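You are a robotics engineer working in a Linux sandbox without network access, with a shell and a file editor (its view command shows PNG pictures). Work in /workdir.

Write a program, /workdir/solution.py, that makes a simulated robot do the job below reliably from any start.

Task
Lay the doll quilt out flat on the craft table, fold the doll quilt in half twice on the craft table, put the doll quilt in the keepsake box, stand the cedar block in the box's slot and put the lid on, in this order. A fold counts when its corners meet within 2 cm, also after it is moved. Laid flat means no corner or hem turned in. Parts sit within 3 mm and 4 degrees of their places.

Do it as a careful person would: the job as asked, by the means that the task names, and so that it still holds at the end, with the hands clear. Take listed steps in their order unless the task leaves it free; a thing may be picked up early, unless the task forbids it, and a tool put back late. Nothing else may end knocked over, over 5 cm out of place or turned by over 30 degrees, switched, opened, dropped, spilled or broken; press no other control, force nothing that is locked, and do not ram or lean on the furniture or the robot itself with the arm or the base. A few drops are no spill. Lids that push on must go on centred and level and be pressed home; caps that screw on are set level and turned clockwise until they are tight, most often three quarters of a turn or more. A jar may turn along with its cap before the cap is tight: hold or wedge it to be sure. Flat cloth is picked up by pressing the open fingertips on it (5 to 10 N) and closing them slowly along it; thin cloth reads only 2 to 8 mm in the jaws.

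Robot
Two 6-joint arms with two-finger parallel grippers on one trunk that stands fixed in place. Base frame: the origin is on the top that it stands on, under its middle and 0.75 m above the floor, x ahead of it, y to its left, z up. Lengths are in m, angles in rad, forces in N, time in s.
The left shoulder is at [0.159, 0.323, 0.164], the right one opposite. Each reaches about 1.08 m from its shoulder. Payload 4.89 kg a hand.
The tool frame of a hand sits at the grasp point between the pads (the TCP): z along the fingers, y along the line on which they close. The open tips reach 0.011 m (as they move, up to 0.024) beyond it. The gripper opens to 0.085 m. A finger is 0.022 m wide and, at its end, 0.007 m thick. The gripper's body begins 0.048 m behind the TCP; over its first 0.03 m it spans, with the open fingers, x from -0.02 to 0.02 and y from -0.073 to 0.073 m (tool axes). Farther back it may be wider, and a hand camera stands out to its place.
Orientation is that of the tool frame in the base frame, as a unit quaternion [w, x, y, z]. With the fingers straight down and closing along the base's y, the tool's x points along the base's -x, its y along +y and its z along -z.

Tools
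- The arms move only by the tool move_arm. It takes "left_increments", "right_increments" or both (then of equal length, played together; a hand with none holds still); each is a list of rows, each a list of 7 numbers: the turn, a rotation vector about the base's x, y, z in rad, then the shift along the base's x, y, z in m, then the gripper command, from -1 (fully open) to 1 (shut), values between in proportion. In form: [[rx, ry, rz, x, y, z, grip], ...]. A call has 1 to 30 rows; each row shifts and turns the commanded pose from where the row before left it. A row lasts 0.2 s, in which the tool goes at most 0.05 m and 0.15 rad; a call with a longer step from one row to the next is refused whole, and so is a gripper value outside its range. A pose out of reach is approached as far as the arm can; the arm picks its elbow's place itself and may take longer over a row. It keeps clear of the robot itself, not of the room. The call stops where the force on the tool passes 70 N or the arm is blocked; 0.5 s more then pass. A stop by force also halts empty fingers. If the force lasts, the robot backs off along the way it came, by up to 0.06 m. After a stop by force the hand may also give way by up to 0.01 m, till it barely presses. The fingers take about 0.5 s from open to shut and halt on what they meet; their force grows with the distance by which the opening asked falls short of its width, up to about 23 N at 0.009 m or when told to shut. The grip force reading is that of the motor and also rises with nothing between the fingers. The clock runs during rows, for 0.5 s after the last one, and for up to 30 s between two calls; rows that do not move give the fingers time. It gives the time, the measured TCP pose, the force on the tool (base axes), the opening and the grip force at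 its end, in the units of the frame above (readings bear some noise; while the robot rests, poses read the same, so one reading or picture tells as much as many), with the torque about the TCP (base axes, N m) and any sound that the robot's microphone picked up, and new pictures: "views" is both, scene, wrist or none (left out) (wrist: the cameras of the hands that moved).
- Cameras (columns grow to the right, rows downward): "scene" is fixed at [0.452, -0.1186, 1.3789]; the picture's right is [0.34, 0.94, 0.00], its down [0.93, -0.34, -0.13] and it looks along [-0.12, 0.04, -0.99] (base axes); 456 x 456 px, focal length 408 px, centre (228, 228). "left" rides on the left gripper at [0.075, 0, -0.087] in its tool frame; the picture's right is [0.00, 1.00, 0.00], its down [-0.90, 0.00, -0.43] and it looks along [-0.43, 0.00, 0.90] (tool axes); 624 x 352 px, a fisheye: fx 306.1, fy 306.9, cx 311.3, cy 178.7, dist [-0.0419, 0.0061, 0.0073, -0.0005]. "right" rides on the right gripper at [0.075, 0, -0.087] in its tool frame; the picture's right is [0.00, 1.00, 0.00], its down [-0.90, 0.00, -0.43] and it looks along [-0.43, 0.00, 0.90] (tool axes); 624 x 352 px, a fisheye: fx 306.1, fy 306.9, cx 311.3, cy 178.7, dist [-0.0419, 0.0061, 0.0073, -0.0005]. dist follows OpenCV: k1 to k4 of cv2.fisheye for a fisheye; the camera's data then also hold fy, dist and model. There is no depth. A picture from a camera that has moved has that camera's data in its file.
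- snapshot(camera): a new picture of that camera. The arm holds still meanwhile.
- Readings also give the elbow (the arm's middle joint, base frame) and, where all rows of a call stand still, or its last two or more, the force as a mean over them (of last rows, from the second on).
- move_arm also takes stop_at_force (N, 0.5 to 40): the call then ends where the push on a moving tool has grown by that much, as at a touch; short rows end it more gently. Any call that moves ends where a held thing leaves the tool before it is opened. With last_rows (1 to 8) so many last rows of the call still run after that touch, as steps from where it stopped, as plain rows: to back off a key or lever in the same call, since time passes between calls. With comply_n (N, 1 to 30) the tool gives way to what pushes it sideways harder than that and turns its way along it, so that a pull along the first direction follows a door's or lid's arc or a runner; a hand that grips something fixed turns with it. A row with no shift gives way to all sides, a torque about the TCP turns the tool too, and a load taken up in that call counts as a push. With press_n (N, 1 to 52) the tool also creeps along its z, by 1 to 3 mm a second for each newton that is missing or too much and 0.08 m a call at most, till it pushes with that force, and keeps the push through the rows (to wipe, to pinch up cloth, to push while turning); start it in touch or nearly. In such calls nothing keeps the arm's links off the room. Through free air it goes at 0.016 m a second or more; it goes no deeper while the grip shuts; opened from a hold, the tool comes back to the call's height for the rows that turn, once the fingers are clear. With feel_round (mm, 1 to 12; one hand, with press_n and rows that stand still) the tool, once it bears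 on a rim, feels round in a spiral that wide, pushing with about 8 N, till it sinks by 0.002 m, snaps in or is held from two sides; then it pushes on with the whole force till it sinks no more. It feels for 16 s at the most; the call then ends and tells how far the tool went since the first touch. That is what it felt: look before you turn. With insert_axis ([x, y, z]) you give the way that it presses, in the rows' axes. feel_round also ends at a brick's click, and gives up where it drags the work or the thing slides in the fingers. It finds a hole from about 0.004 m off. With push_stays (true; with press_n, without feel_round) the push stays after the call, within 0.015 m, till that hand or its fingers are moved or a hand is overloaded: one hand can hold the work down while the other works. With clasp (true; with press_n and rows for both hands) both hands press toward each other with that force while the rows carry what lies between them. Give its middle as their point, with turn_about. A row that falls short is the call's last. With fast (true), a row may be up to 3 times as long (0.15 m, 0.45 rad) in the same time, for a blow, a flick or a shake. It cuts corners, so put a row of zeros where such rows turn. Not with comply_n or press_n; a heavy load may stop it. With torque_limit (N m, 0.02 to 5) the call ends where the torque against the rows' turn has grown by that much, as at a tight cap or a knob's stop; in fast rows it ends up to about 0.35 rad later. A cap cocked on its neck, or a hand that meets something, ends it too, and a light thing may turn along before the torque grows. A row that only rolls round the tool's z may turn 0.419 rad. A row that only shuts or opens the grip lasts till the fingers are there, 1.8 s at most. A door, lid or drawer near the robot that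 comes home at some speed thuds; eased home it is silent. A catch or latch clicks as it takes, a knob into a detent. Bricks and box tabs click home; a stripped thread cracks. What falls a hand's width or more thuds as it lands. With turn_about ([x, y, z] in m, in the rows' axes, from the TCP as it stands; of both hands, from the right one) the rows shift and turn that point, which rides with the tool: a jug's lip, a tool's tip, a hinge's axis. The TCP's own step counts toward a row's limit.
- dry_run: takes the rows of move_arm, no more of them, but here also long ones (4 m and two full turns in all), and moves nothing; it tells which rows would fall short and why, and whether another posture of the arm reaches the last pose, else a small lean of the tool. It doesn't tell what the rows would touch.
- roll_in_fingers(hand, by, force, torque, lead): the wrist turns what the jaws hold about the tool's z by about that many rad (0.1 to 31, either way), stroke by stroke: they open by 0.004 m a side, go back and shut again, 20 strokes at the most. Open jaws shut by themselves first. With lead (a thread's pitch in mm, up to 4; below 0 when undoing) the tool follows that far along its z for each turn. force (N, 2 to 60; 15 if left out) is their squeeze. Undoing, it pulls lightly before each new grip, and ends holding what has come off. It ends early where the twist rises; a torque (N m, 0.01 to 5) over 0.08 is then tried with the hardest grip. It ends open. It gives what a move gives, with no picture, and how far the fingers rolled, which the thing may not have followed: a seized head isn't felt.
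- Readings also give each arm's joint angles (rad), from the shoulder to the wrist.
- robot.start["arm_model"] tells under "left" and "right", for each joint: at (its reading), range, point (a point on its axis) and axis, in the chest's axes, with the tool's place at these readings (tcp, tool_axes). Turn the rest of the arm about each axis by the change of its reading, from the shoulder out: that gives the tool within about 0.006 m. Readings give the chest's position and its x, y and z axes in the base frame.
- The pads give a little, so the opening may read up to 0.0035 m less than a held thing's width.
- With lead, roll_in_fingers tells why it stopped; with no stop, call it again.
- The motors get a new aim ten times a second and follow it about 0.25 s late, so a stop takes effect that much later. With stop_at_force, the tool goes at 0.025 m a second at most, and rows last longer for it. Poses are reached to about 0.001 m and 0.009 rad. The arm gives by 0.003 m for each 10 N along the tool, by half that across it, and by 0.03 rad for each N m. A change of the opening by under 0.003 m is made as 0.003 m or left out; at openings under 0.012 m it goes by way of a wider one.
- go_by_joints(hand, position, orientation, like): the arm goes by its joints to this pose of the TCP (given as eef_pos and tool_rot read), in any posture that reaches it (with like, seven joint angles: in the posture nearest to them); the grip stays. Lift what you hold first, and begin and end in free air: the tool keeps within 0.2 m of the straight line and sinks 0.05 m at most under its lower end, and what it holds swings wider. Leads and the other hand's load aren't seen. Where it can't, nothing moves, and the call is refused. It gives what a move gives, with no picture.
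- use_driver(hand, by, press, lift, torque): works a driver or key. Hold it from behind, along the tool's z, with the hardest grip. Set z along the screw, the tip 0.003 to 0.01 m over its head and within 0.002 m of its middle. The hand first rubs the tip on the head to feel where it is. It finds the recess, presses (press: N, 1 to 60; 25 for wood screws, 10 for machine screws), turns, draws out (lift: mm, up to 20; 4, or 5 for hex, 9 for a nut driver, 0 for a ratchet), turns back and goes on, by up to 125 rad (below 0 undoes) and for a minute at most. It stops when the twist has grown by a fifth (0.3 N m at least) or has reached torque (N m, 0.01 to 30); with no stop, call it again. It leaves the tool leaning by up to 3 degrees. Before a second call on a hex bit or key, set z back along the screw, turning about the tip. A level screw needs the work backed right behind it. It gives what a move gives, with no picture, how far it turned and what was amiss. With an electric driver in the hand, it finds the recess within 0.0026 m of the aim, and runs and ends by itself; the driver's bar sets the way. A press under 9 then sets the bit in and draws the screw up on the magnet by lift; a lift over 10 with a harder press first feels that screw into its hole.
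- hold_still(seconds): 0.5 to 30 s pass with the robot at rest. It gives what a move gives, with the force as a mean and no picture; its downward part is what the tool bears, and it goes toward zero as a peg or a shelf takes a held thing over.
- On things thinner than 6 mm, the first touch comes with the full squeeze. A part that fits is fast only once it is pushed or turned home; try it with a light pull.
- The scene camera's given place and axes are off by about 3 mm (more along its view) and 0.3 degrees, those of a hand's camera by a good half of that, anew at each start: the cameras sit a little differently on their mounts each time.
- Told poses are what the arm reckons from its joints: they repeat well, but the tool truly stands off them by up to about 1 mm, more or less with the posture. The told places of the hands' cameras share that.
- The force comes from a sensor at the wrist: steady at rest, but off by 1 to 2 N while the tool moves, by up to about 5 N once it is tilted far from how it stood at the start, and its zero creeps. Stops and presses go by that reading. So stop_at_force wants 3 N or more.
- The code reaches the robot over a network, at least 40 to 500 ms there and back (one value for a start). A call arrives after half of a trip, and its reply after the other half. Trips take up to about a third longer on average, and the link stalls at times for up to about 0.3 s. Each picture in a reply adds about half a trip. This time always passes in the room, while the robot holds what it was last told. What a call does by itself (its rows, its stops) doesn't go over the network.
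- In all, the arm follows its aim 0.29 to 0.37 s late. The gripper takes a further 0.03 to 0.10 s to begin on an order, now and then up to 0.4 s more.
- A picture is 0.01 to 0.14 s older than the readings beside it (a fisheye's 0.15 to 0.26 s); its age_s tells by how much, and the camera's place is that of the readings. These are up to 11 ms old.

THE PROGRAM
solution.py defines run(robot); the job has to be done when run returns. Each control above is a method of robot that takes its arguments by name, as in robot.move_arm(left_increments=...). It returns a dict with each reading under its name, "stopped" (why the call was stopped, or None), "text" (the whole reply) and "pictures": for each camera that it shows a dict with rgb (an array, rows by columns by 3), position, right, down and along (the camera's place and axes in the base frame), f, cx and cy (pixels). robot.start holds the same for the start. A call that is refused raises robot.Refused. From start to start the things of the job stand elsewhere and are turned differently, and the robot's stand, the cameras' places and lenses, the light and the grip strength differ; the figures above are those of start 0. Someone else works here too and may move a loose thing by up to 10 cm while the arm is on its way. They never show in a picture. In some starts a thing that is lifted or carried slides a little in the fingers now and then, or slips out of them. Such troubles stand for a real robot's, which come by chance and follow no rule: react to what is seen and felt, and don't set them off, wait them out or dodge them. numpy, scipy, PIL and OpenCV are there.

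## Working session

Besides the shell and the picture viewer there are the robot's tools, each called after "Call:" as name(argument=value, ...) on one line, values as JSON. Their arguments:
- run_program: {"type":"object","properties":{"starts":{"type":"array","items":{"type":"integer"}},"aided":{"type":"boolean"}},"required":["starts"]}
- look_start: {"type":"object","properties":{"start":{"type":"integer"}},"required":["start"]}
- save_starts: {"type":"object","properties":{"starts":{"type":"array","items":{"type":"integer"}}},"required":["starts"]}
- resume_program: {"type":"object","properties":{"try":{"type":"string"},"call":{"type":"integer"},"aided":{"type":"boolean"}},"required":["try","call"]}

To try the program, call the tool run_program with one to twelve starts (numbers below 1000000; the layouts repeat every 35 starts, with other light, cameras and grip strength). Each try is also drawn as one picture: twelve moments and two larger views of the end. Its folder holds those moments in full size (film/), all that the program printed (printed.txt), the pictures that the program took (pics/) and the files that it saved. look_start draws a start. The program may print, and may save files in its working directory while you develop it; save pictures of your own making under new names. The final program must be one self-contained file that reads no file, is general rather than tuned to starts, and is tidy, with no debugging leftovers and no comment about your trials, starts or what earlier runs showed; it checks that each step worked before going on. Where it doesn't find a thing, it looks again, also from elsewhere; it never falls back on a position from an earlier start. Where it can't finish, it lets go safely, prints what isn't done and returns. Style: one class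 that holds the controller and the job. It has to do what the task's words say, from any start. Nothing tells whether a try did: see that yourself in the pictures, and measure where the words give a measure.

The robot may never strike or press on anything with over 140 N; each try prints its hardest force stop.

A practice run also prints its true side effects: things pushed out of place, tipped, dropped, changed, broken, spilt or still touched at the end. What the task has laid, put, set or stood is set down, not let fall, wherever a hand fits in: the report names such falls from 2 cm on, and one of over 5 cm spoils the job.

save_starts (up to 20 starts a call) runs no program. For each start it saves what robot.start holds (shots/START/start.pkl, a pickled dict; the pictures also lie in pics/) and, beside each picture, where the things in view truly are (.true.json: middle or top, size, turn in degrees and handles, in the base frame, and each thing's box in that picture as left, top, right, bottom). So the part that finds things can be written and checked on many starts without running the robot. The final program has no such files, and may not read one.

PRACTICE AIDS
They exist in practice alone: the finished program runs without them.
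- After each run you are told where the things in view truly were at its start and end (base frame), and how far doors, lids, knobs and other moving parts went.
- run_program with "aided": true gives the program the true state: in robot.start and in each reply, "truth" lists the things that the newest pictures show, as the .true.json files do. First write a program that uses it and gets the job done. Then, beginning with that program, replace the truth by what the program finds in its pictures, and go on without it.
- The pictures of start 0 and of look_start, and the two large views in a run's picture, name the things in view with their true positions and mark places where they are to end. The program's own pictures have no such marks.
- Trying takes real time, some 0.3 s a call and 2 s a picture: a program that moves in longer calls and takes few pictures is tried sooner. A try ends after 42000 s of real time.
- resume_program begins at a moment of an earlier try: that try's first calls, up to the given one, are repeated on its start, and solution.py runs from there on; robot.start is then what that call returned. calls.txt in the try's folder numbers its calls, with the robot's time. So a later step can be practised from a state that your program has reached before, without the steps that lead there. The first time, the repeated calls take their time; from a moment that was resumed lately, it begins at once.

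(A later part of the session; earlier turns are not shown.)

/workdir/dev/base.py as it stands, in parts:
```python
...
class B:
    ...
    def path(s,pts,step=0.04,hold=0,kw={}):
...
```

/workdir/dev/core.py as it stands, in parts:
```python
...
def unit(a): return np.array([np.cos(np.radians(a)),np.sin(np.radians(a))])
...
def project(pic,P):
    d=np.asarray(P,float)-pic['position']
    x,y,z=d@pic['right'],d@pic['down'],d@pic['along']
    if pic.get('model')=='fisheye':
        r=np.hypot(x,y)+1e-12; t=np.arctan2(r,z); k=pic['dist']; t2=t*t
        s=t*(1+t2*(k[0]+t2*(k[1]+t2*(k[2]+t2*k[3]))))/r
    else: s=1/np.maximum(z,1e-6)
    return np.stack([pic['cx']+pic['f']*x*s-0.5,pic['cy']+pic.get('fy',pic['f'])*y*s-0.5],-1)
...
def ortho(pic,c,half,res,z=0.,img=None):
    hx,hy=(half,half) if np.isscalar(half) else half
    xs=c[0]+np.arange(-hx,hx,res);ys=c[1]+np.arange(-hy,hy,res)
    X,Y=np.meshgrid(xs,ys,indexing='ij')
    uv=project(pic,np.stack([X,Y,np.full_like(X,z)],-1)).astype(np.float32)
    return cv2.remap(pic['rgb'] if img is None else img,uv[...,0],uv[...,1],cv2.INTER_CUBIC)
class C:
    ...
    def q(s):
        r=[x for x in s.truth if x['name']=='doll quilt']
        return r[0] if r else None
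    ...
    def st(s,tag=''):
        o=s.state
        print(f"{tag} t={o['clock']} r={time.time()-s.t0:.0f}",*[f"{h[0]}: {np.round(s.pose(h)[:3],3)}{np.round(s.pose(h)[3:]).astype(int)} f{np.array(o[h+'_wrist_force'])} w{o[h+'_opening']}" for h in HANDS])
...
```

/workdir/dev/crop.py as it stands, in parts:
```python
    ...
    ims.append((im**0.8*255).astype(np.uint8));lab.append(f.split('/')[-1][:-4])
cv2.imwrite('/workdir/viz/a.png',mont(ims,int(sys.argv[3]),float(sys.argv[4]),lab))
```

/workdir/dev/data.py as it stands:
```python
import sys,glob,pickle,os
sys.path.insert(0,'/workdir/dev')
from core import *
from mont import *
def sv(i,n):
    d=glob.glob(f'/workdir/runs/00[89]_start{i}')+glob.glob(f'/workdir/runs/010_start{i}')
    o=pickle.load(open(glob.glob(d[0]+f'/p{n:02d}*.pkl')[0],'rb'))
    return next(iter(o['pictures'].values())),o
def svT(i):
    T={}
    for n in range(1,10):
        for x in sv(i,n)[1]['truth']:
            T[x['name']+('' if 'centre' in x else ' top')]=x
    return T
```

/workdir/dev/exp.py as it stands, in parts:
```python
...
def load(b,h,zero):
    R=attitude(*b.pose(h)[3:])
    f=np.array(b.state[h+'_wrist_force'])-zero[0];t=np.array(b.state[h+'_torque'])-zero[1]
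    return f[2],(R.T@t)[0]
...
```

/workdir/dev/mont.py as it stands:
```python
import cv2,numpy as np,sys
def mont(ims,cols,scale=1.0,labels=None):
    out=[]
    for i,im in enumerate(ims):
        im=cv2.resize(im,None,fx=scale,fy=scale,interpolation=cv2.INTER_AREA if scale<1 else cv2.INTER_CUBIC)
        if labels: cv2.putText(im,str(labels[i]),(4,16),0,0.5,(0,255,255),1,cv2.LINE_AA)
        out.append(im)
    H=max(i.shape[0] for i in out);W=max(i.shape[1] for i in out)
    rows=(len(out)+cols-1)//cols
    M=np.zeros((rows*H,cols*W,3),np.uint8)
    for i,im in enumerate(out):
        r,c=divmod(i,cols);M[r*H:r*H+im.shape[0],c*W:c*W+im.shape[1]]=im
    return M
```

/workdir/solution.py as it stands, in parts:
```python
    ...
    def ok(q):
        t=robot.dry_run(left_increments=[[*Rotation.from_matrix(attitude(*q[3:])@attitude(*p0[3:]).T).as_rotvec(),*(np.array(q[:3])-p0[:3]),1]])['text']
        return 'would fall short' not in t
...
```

```bash
cd /workdir
cat > dev/plan.py <<'EOF'
import sys;sys.path.insert(0,'/workdir/dev')
from data import *
import json
def layout(i):
    T=svT(i);b=T['keepsake box'];l=T['keepsake box lid'];k=T['cedar block'];d=T.get('cedar block board')
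    return dict(box=(np.array(b['centre'][:2]),b['yaw'],(0.133,0.153)),lid=(np.array(l['centre'][:2]),l['yaw'],(0.133,0.153)),block=(np.array(k['centre'][:2]),k['yaw'],(0.025,0.022)),board=(np.array(d['centre'][:2]),d['yaw'],(0.05,0.03)) if d else None,table=T['craft table top']['top'],quilt=T['doll quilt'])
def rect(r):
    c,y,(a,b)=r;return np.array([c+unit(y)*a*s+unit(y+90)*b*t for s,t in((1,1),(1,-1),(-1,-1),(-1,1))])
if __name__=='__main__':
    L=[layout(i) for i in range(35)];pickle.dump(L,open('/workdir/dev/layouts.pkl','wb'))
EOF
python dev/plan.py && cat > dev/plan2.py <<'EOF'
import sys;sys.path.insert(0,'/workdir/dev')
from plan import *
L=pickle.load(open('/workdir/dev/layouts.pkl','rb'))
BASE=dict(left=np.array([0.06,0.42]),right=np.array([0.06,-0.42]))
def reach(h,W,z):
    rho=np.linalg.norm(W-BASE[h],axis=-1);o=np.linalg.norm(W-BASE[h]*[1,-1],axis=-1)
    out=0.81-np.hypot(np.sqrt(np.maximum(rho**2-0.134**2,0))-0.1,z+0.078)
    return np.min([out,rho-0.27,o-0.31,np.linalg.norm(W,axis=-1)-0.17],axis=0)
def dist(r,P):
    c,y,half=r;d=P-c;q=np.abs(np.stack([d@unit(y),d@unit(y+90)],-1))-half
    return np.linalg.norm(np.maximum(q,0),axis=-1)+np.minimum(q.max(-1),0)
def outline(a0,a1,b0,b1,n=9):
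    s=np.linspace(a0,a1,n);t=np.linspace(b0,b1,n)
    return np.array([(x,y) for x in s for y in(b0,b1)]+[(x,y) for x in(a0,a1) for y in t])
X,Y,A=[g.ravel() for g in np.meshgrid(np.arange(0.3,0.55,0.01),np.arange(-0.05,0.4,0.01),np.arange(-45,46,5))]
U=unit(A).T;Vv=unit(A+90).T;Cc=np.stack([X,Y],-1)
def at(p): p=np.atleast_2d(p);return Cc[:,None]+p[None,:,:1]*U[:,None]+p[None,:,1:]*Vv[:,None]
def clear(obs,p): P=at(p);return np.min([dist(o,P).min(1) for o in obs],axis=0)
def flat(obs,far):
    h=0.1875
    m=np.min([clear(obs,outline(-h,h+0.06,-h,h)),far-at(outline(-h,h,-h,h))[...,0].max(1)+0.02],axis=0)
    r=np.min([reach(n,at([(-h+0.015,s*0.165),(h-0.015,s*0.165)]),0.03).min(1) for n,s in(('left',1),('right',-1))]+[reach(n,at([(h-0.05,s*0.165)]),0.38).min(1) for n,s in(('left',1),('right',-1))],axis=0)
    sc=np.minimum(m,0.05)-np.abs(A)*0.0002+np.minimum(r,0)*5+0.05*np.minimum(r,0.05);i=sc.argmax();return Cc[i],A[i],m[i],r[i]
def half(box,obs,far):
    h=0.1875;g=h/2
    m=np.min([clear(obs,outline(-h,h,-g,g+0.05)),clear([box],outline(-h-0.02,h+0.02,-g-0.06,g)),clear(obs,outline(h,h+0.11,-g+0.05,g+0.01)),far-at(outline(-h,h,-g,g))[...,0].max(1)+0.0],axis=0)
    r=np.min([reach('left',at([(-h+0.02,-g),(-h+0.02,g+0.05),(h+0.21,-0.0),(h+0.21,g),(-h-0.05,g-0.02)]),0.0).min(1),reach('right',at([(h-0.02,-g)]),0.03).min(1),reach('right',at([(h-0.02,g+0.04)]),0.21).min(1),reach('left',at([(-h+0.02,g+0.04)]),0.21).min(1)],axis=0)
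    sc=np.minimum(m,0.04)-np.abs(A)*0.0002+np.minimum(r,0)*5+0.05*np.minimum(r,0.05);i=sc.argmax();return Cc[i],A[i],m[i],r[i]
ims=[]
for i,l in enumerate(L):
    lid=(np.array([0.325,0.565]),90,(0.133,0.153));far=l['table'][0]+0.395
    small=[x for x in(l['block'],l['board']) if x]
    f0=flat([l['box'],l['lid']]+small,far);f=flat([l['box'],lid]+small,far);hf=half(l['box'],[l['box'],lid]+small,far)
    print(i,'in place %.3f | flat'%f0[2],f[0],f[1],'%.3f %.3f | half'%f[2:],hf[0],hf[1],'%.3f %.3f'%hf[2:])
    im=np.full((220,300,3),255,np.uint8);px=lambda P:np.stack([(0.75-P[...,1])*225,(0.8-P[...,0])*225],-1).astype(np.int32)
    for r,c in [(l['box'],(0,0,160)),(l['lid'],(200,200,200)),(lid,(0,100,160))]+[(s,(0,0,0)) for s in small]+[((f[0],f[1],(.1875,.1875)),(255,0,0)),((hf[0],hf[1],(.1875,.094)),(0,170,0)),((np.array(l['table'][:2]),0,(.395,.595)),(120,120,120))]: cv2.polylines(im,[px(rect(r))],True,c,1,cv2.LINE_AA)
    for b in BASE.values(): cv2.circle(im,tuple(int(x) for x in px(b)),18,(0,0,0))
    cv2.putText(im,str(i),(4,14),0,0.5,(0,0,0));ims.append(im)
cv2.imwrite('/workdir/viz/a.png',mont(ims,6))
EOF
python dev/plan2.py | awk '{printf "%s%s", $0, (NR%2?"  ||  ":"\n")}'
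```

```text
0 in place -0.004 | flat [0.35 0.1 ] 30 0.033 -0.000 | half [0.44 0.11] 0 0.038 -0.000  ||  1 in place 0.050 | flat [0.46 0.09] 0 0.051 0.011 | half [0.45 0.05] 0 0.044 0.043
2 in place -0.003 | flat [0.51 0.24] 0 0.004 0.008 | half [0.43 0.11] 15 0.022 0.004  ||  3 in place -0.010 | flat [0.51 0.22] 0 0.007 0.010 | half [0.44 0.11] 0 -0.027 -0.000
4 in place -0.013 | flat [0.51 0.24] 0 0.003 0.008 | half [0.42 0.12] 20 -0.009 0.000  ||  5 in place 0.004 | flat [0.32 0.09] 30 0.047 0.001 | half [0.44 0.09] 0 0.041 0.013
6 in place -0.003 | flat [0.51 0.23] 0 0.014 0.009 | half [0.45 0.11] 0 0.039 0.001  ||  7 in place -0.003 | flat [0.48 0.15] -10 0.004 0.019 | half [0.43 0.11] 15 0.028 0.004
8 in place -0.014 | flat [0.49 0.18] -5 0.004 0.009 | half [0.45 0.11] 0 -0.029 0.001  ||  9 in place 0.019 | flat [0.47 0.12] 0 0.047 0.003 | half [0.45 0.08] 0 0.044 0.022
10 in place -0.035 | flat [0.48 0.21] -10 0.002 0.009 | half [0.4  0.13] 30 -0.039 0.004  ||  11 in place 0.022 | flat [0.39 0.03] 20 0.055 0.043 | half [0.45 0.05] 0 0.045 0.043
12 in place 0.006 | flat [0.52 0.1 ] -10 0.015 0.073 | half [0.45 0.1 ] -5 0.042 0.007  ||  13 in place 0.028 | flat [0.48 0.12] 0 0.036 0.012 | half [0.45 0.1 ] 0 0.043 0.008
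14 in place 0.022 | flat [0.48 0.14] 0 0.034 0.003 | half [0.45 0.11] 0 0.036 0.001  ||  15 in place -0.014 | flat [0.51 0.24] 0 0.004 0.008 | half [0.42 0.12] 20 -0.014 0.000
16 in place -0.004 | flat [0.51 0.24] 0 0.004 0.008 | half [0.44 0.11] 10 0.026 0.002  ||  17 in place -0.026 | flat [0.51 0.22] 5 0.027 -0.001 | half [0.44 0.11] 0 0.023 -0.000
18 in place 0.007 | flat [0.46 0.14] -10 0.028 0.003 | half [0.46 0.1 ] -10 0.024 0.003  ||  19 in place -0.012 | flat [0.54 0.22] 0 0.021 0.001 | half [0.44 0.11] 5 0.029 0.000
20 in place -0.012 | flat [0.46 0.18] -15 0.015 0.008 | half [0.4  0.13] 30 -0.003 0.004  ||  21 in place 0.014 | flat [0.52 0.11] 0 0.024 0.052 | half [0.45 0.1 ] 0 0.048 0.008
22 in place -0.004 | flat [0.5  0.14] -10 0.014 0.041 | half [0.45 0.11] 0 0.008 0.001  ||  23 in place -0.008 | flat [0.34 0.1 ] 35 0.029 0.001 | half [0.44 0.11] 0 0.028 -0.000
24 in place -0.015 | flat [0.34 0.11] 35 0.026 0.007 | half [0.44 0.11] 0 0.020 -0.000  ||  25 in place -0.005 | flat [0.52 0.11] -5 0.014 0.060 | half [0.45 0.1 ] 0 0.043 0.008
26 in place -0.022 | flat [0.48 0.21] -10 0.000 0.009 | half [0.39 0.15] 40 -0.023 -0.001  ||  27 in place 0.040 | flat [0.46 0.08] 0 0.057 0.017 | half [0.43 0.03] 0 0.041 0.049
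28 in place -0.003 | flat [0.49 0.15] 0 0.002 0.008 | half [0.45 0.11] 0 0.007 0.001  ||  29 in place 0.015 | flat [0.47 0.11] 0 0.046 0.008 | half [0.45 0.07] 0 0.040 0.029
30 in place 0.005 | flat [0.49 0.15] 0 0.024 0.008 | half [0.44 0.11] 10 0.041 0.002  ||  31 in place 0.045 | flat [0.47 0.1 ] 0 0.045 0.014 | half [0.45 0.06] 0 0.045 0.036
32 in place -0.013 | flat [0.52 0.22] 0 0.022 0.014 | half [0.43 0.1 ] 5 0.033 0.000  ||  33 in place -0.023 | flat [0.49 0.14] -20 0.013 0.061 | half [0.45 0.11] 0 0.034 0.001
34 in place 0.002 | flat [0.48 0.14] -5 0.017 0.011 | half [0.44 0.11] 0 0.020 -0.000  ||  
```

View /workdir/viz/a.png

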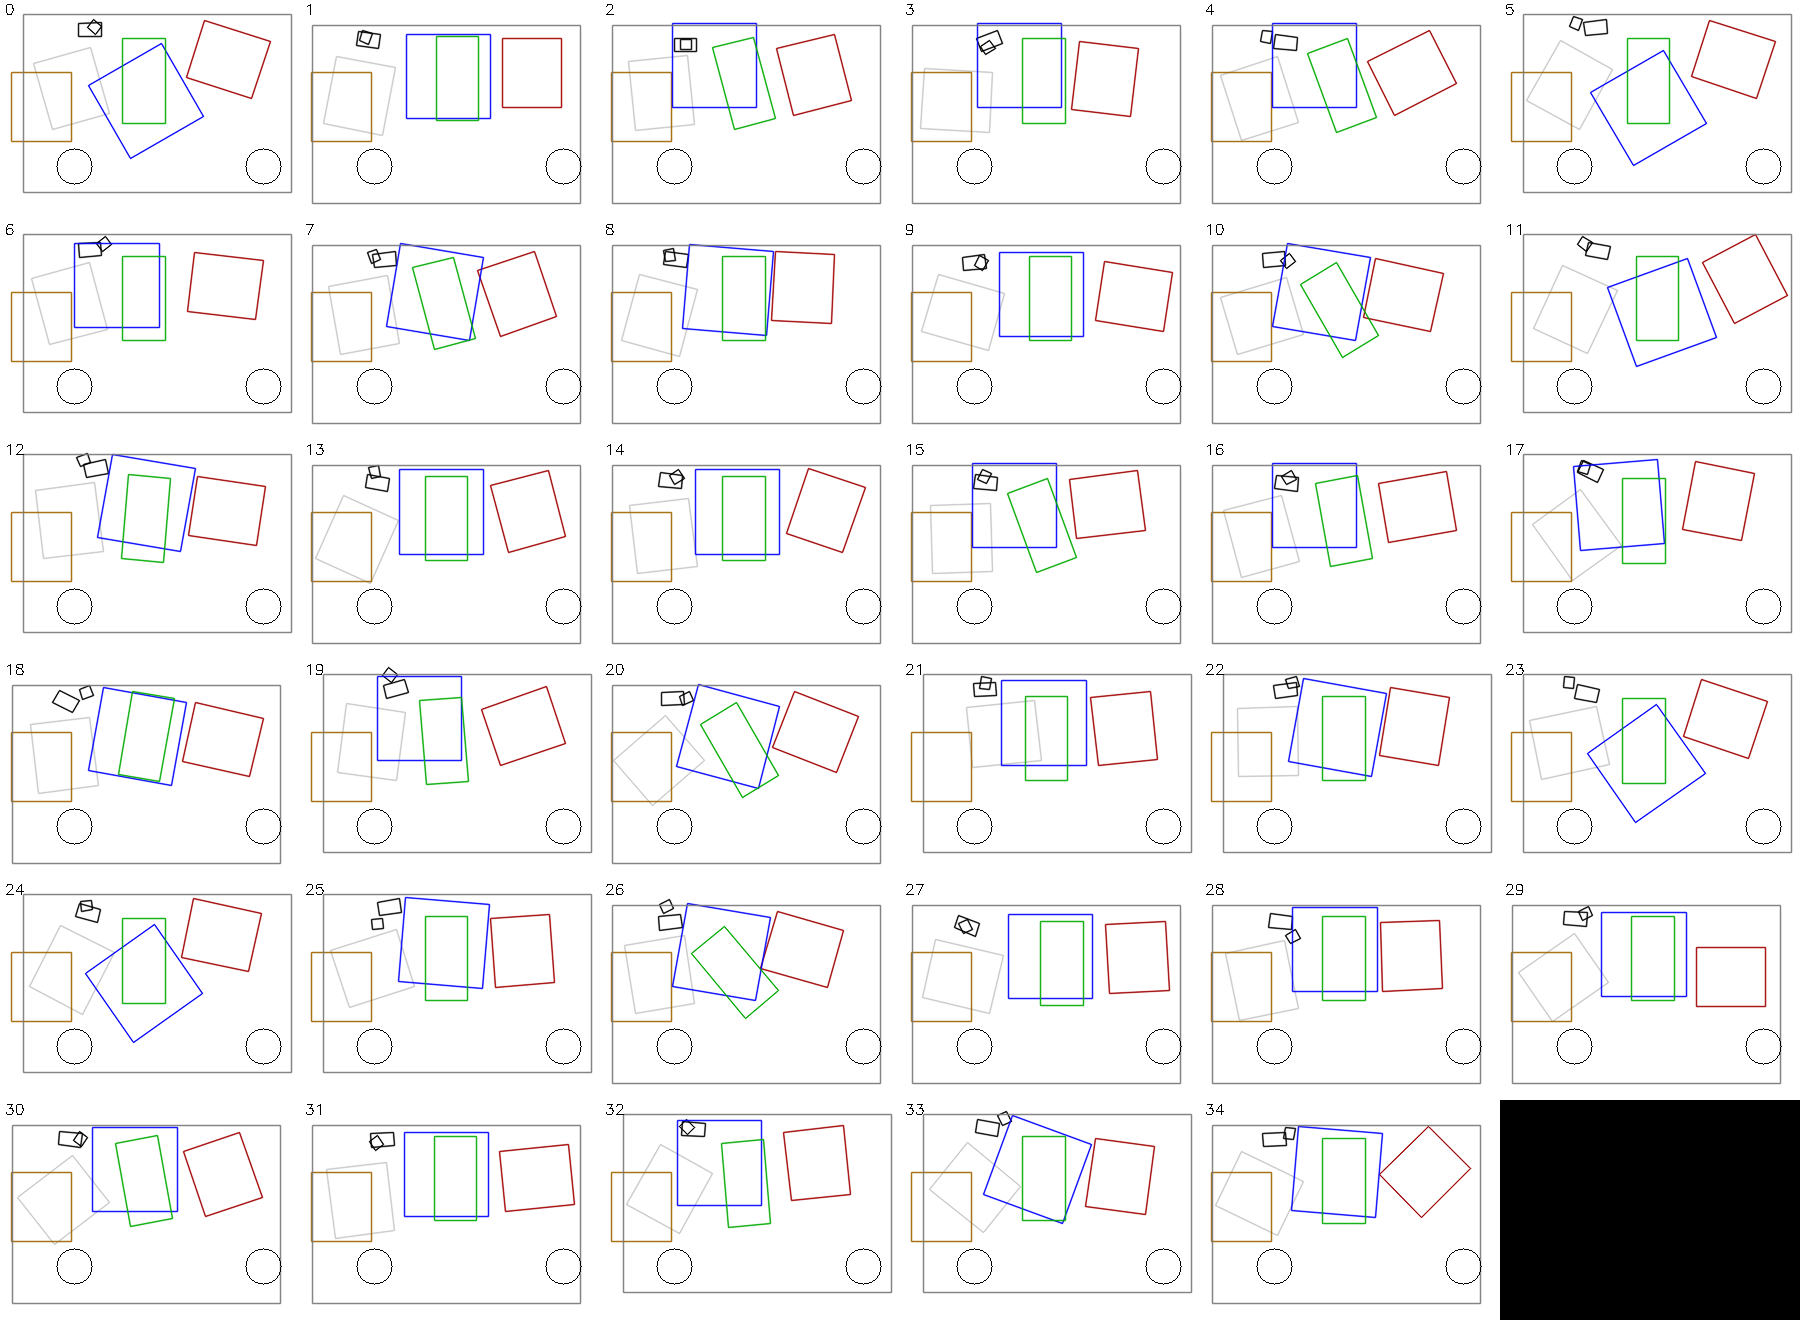

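```bash
cd /workdir
python - <<'EOF'
import sys;sys.path.insert(0,'dev')
from data import *
ims=[]
for i in (0,6,17,21):
    p,o=sv(i,1);ims.append(cv2.resize(ortho(p,(0.36,0.1),(0.42,0.65),0.003,0.02)[::-1,::-1,::-1].copy(),(468,264)))
    for n in (2,3,5): ims.append(cv2.resize(sv(i,n)[0]['rgb'][:,:,::-1],(468,264),interpolation=cv2.INTER_AREA))
cv2.imwrite('viz/a.png',mont(ims,4,1))
for n in (2,3,4,5,6): print(n,sv(0,n)[0]['position'],sv(0,n)[0]['along'])
EOF
```

```text
2 [0.428 0.352 0.421] [-0.001  0.001 -1.   ]
3 [ 0.621 -0.292  0.449] [ 0.007 -0.001 -1.   ]
4 [0.605 0.329 0.237] [ 0.44   0.002 -0.898]
5 [ 0.476 -0.455  0.207] [ 0.129  0.408 -0.904]
6 [0.655 0.4   0.209] [ 0.147 -0.404 -0.903]
```

View /workdir/viz/a.png

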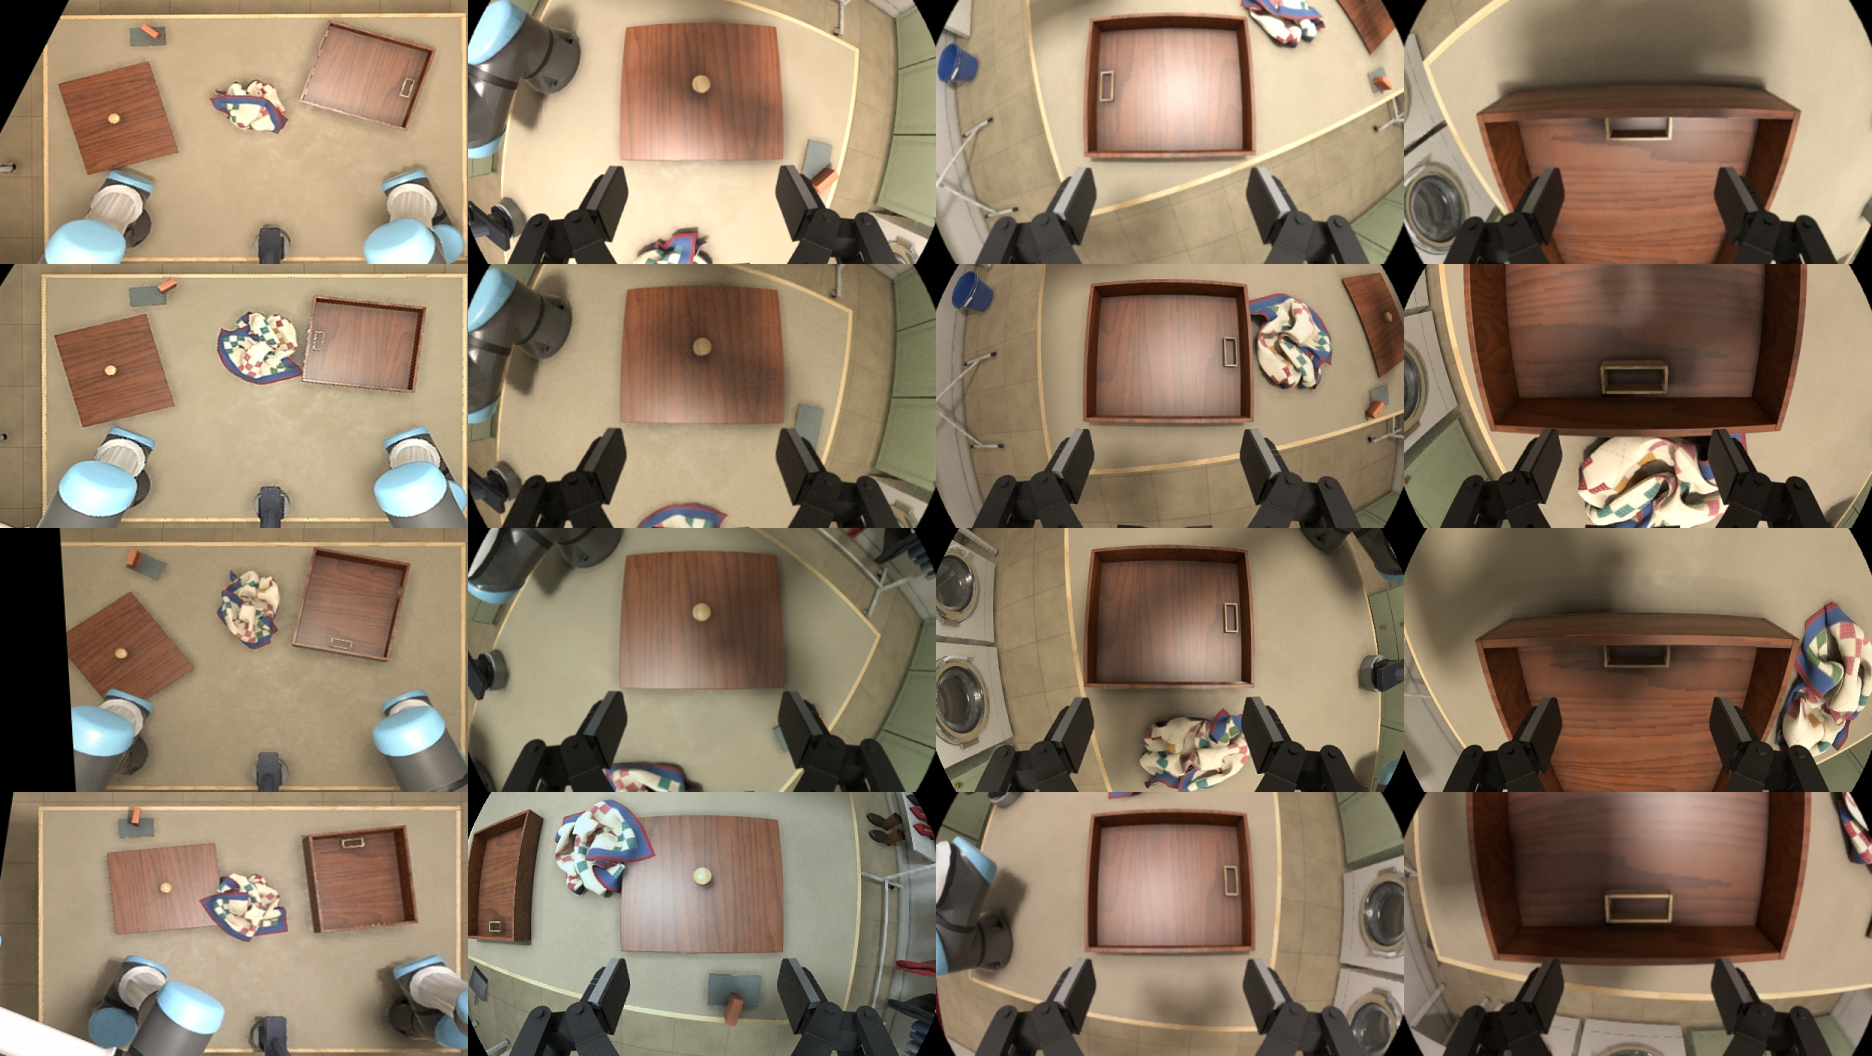

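```bash
cd /workdir && python - <<'EOF'
import sys;sys.path.insert(0,'dev')
from data import *
ims=[]
for i in (6,21,2):
    T=svT(i);b=T['keepsake box'];c=np.array(b['centre'][:2]);u=unit(b['yaw']);v=unit(b['yaw']+90)
    for n in (3,5):
        p=sv(i,n)[0]
        a,d=np.meshgrid(np.arange(-0.045,0.045,0.0003),np.arange(0.095,0.155,0.0003))
        P=c+a[...,None]*u+d[...,None]*v
        uv=project(p,np.dstack([P,np.full(a.shape,0.02)])).astype(np.float32)
        im=cv2.remap(p['rgb'],uv[...,0],uv[...,1],cv2.INTER_CUBIC)[:,:,::-1].copy()
        for x in(-0.025,0.025): im[::4,int((x+0.045)/0.0003)]=(0,255,0)
        for y in(0.116,0.134): im[int((y-0.095)/0.0003),::4]=(0,255,0)
        ims.append(im)
for i in (5,7,10,19,26,28):
    p=sv(i,4)[0];k=svT(i)['cedar block'];u=project(p,np.array(k['centre'])).astype(int)
    ims.append(cv2.resize(p['rgb'][max(0,u[1]-66):u[1]+66,u[0]-100:u[0]+100,::-1],(300,200)))
cv2.imwrite('viz/a.png',mont(ims,6,1))
for i in range(35):
    k=svT(i)['cedar block'];print(i,k['centre'][2],k['tilt'],k['yaw'],k['foot_top_z'],end=' | ')
print(svT(0).keys())
EOF
```

```text
0 0.03 0 50.0 [0.008, 0.052] | 1 0.03 0 162.0 [0.008, 0.052] | 2 0.03 0 90.0 [0.008, 0.052] | 3 0.03 0 -57.0 [0.008, 0.052] | 4 0.022 0 170.0 [0.0, 0.044] | 5 0.022 0 157.0 [0.0, 0.044] | 6 0.027 14 126.0 [0.0, 0.055] | 7 0.03 0 22.0 [0.008, 0.052] | 8 0.03 0 -171.0 [0.008, 0.052] | 9 0.03 0 -30.0 [0.008, 0.052] | 10 0.028 15 -51.0 [0.0, 0.056] | 11 0.027 14 -124.0 [0.0, 0.055] | 12 0.022 0 -70.0 [0.0, 0.044] | 13 0.027 13 13.0 [0.0, 0.055] | 14 0.03 0 121.0 [0.008, 0.052] | 15 0.03 0 -25.0 [0.008, 0.052] | 16 0.03 0 120.0 [0.008, 0.052] | 17 0.03 0 -19.0 [0.008, 0.052] | 18 0.022 0 111.0 [0.0, 0.044] | 19 0.009 90 -127.0 [0.0, 0.018] | 20 0.028 16 113.0 [0.0, 0.057] | 21 0.03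 0 172.0 [0.008, 0.052] | 22 0.03 0 -77.0 [0.008, 0.052] | 23 0.009 90 175.0 [0.0, 0.018] | 24 0.03 0 96.0 [0.008, 0.052] | 25 0.009 90 96.0 [0.0, 0.018] | 26 0.009 90 -63.0 [0.0, 0.018] | 27 0.03 0 -154.0 [0.008, 0.052] | 28 0.009 90 -62.0 [0.0, 0.018] | 29 0.03 0 115.0 [0.008, 0.052] | 30 0.03 0 -36.0 [0.008, 0.052] | 31 0.03 0 37.0 [0.008, 0.052] | 32 0.03 0 45.0 [0.008, 0.052] | 33 0.009 90 26.0 [0.0, 0.018] | 34 0.022 0 -11.0 [0.0, 0.044] | dict_keys(['doll quilt', 'craft table top', 'keepsake box top', 'keepsake box', 'cedar block', 'keepsake box lid', 'cedar block board'])
```

View /workdir/viz/a.png

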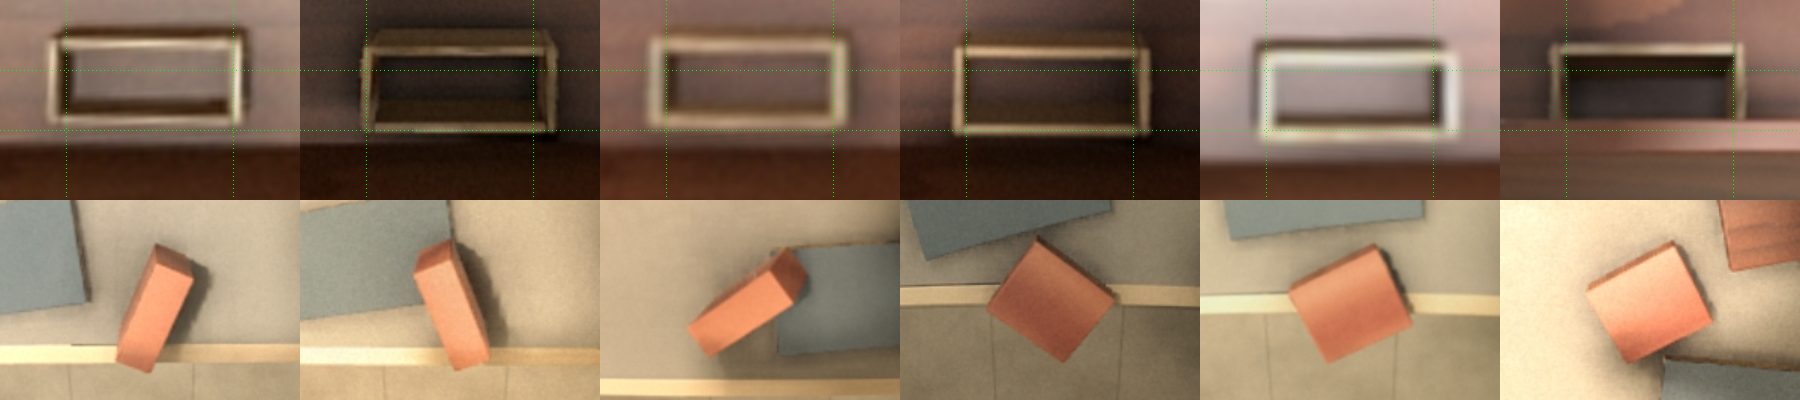

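```bash
cd /workdir && python - <<'EOF'
import sys;sys.path.insert(0,'dev')
from data import *
def chroma(rgb):
    L=np.log(cv2.GaussianBlur(rgb.astype(np.float32),(0,0),0.7)+8);return np.dstack([L[...,0]-L[...,1],L[...,2]-L[...,1]])
ims=[];st=[]
for i in range(35):
    p,o=sv(i,7);q=svT(i)['doll quilt']
    t=ortho(p,(0.4,0.1),(0.25,0.45),0.005);ok=(t.min(-1)>40)&(t.max(-1)<252);c=chroma(t)[ok];m=np.median(c,0)
    for _ in range(4): m=np.median(c[np.linalg.norm(c-m,axis=1)<0.06],0)
    st.append((*m,ok.mean()))
    if i in(2,4,8,17,19,21):
        im=ortho(p,q['centre'],0.17,0.0011,0.01);c=chroma(im)-m
        H=np.full((309,309,3),255,np.uint8);u=np.clip(((c.reshape(-1,2)+0.7)*160).astype(int),0,308);H[308-u[:,1],u[:,0]]=im.reshape(-1,3)
        for k in(-0.5,0,0.5,1): H[308-int((k+.7)*160),::3]=0;H[::3,int((k+.7)*160)]=0
        f=lambda x:np.dstack([np.clip(x*255,0,255).astype(np.uint8)]*3)[:309,:309]
        ims+=[im[:309,:309,::-1].copy(),H[:,:,::-1].copy(),f((c[...,0]+c[...,1])+0.2)]
cv2.imwrite('viz/a.png',mont(ims,6,1));st=np.array(st);print(st.min(0),st.max(0))
EOF
```

```text
[-0.014 -0.337  0.509] [ 0.483 -0.103  0.896]
```

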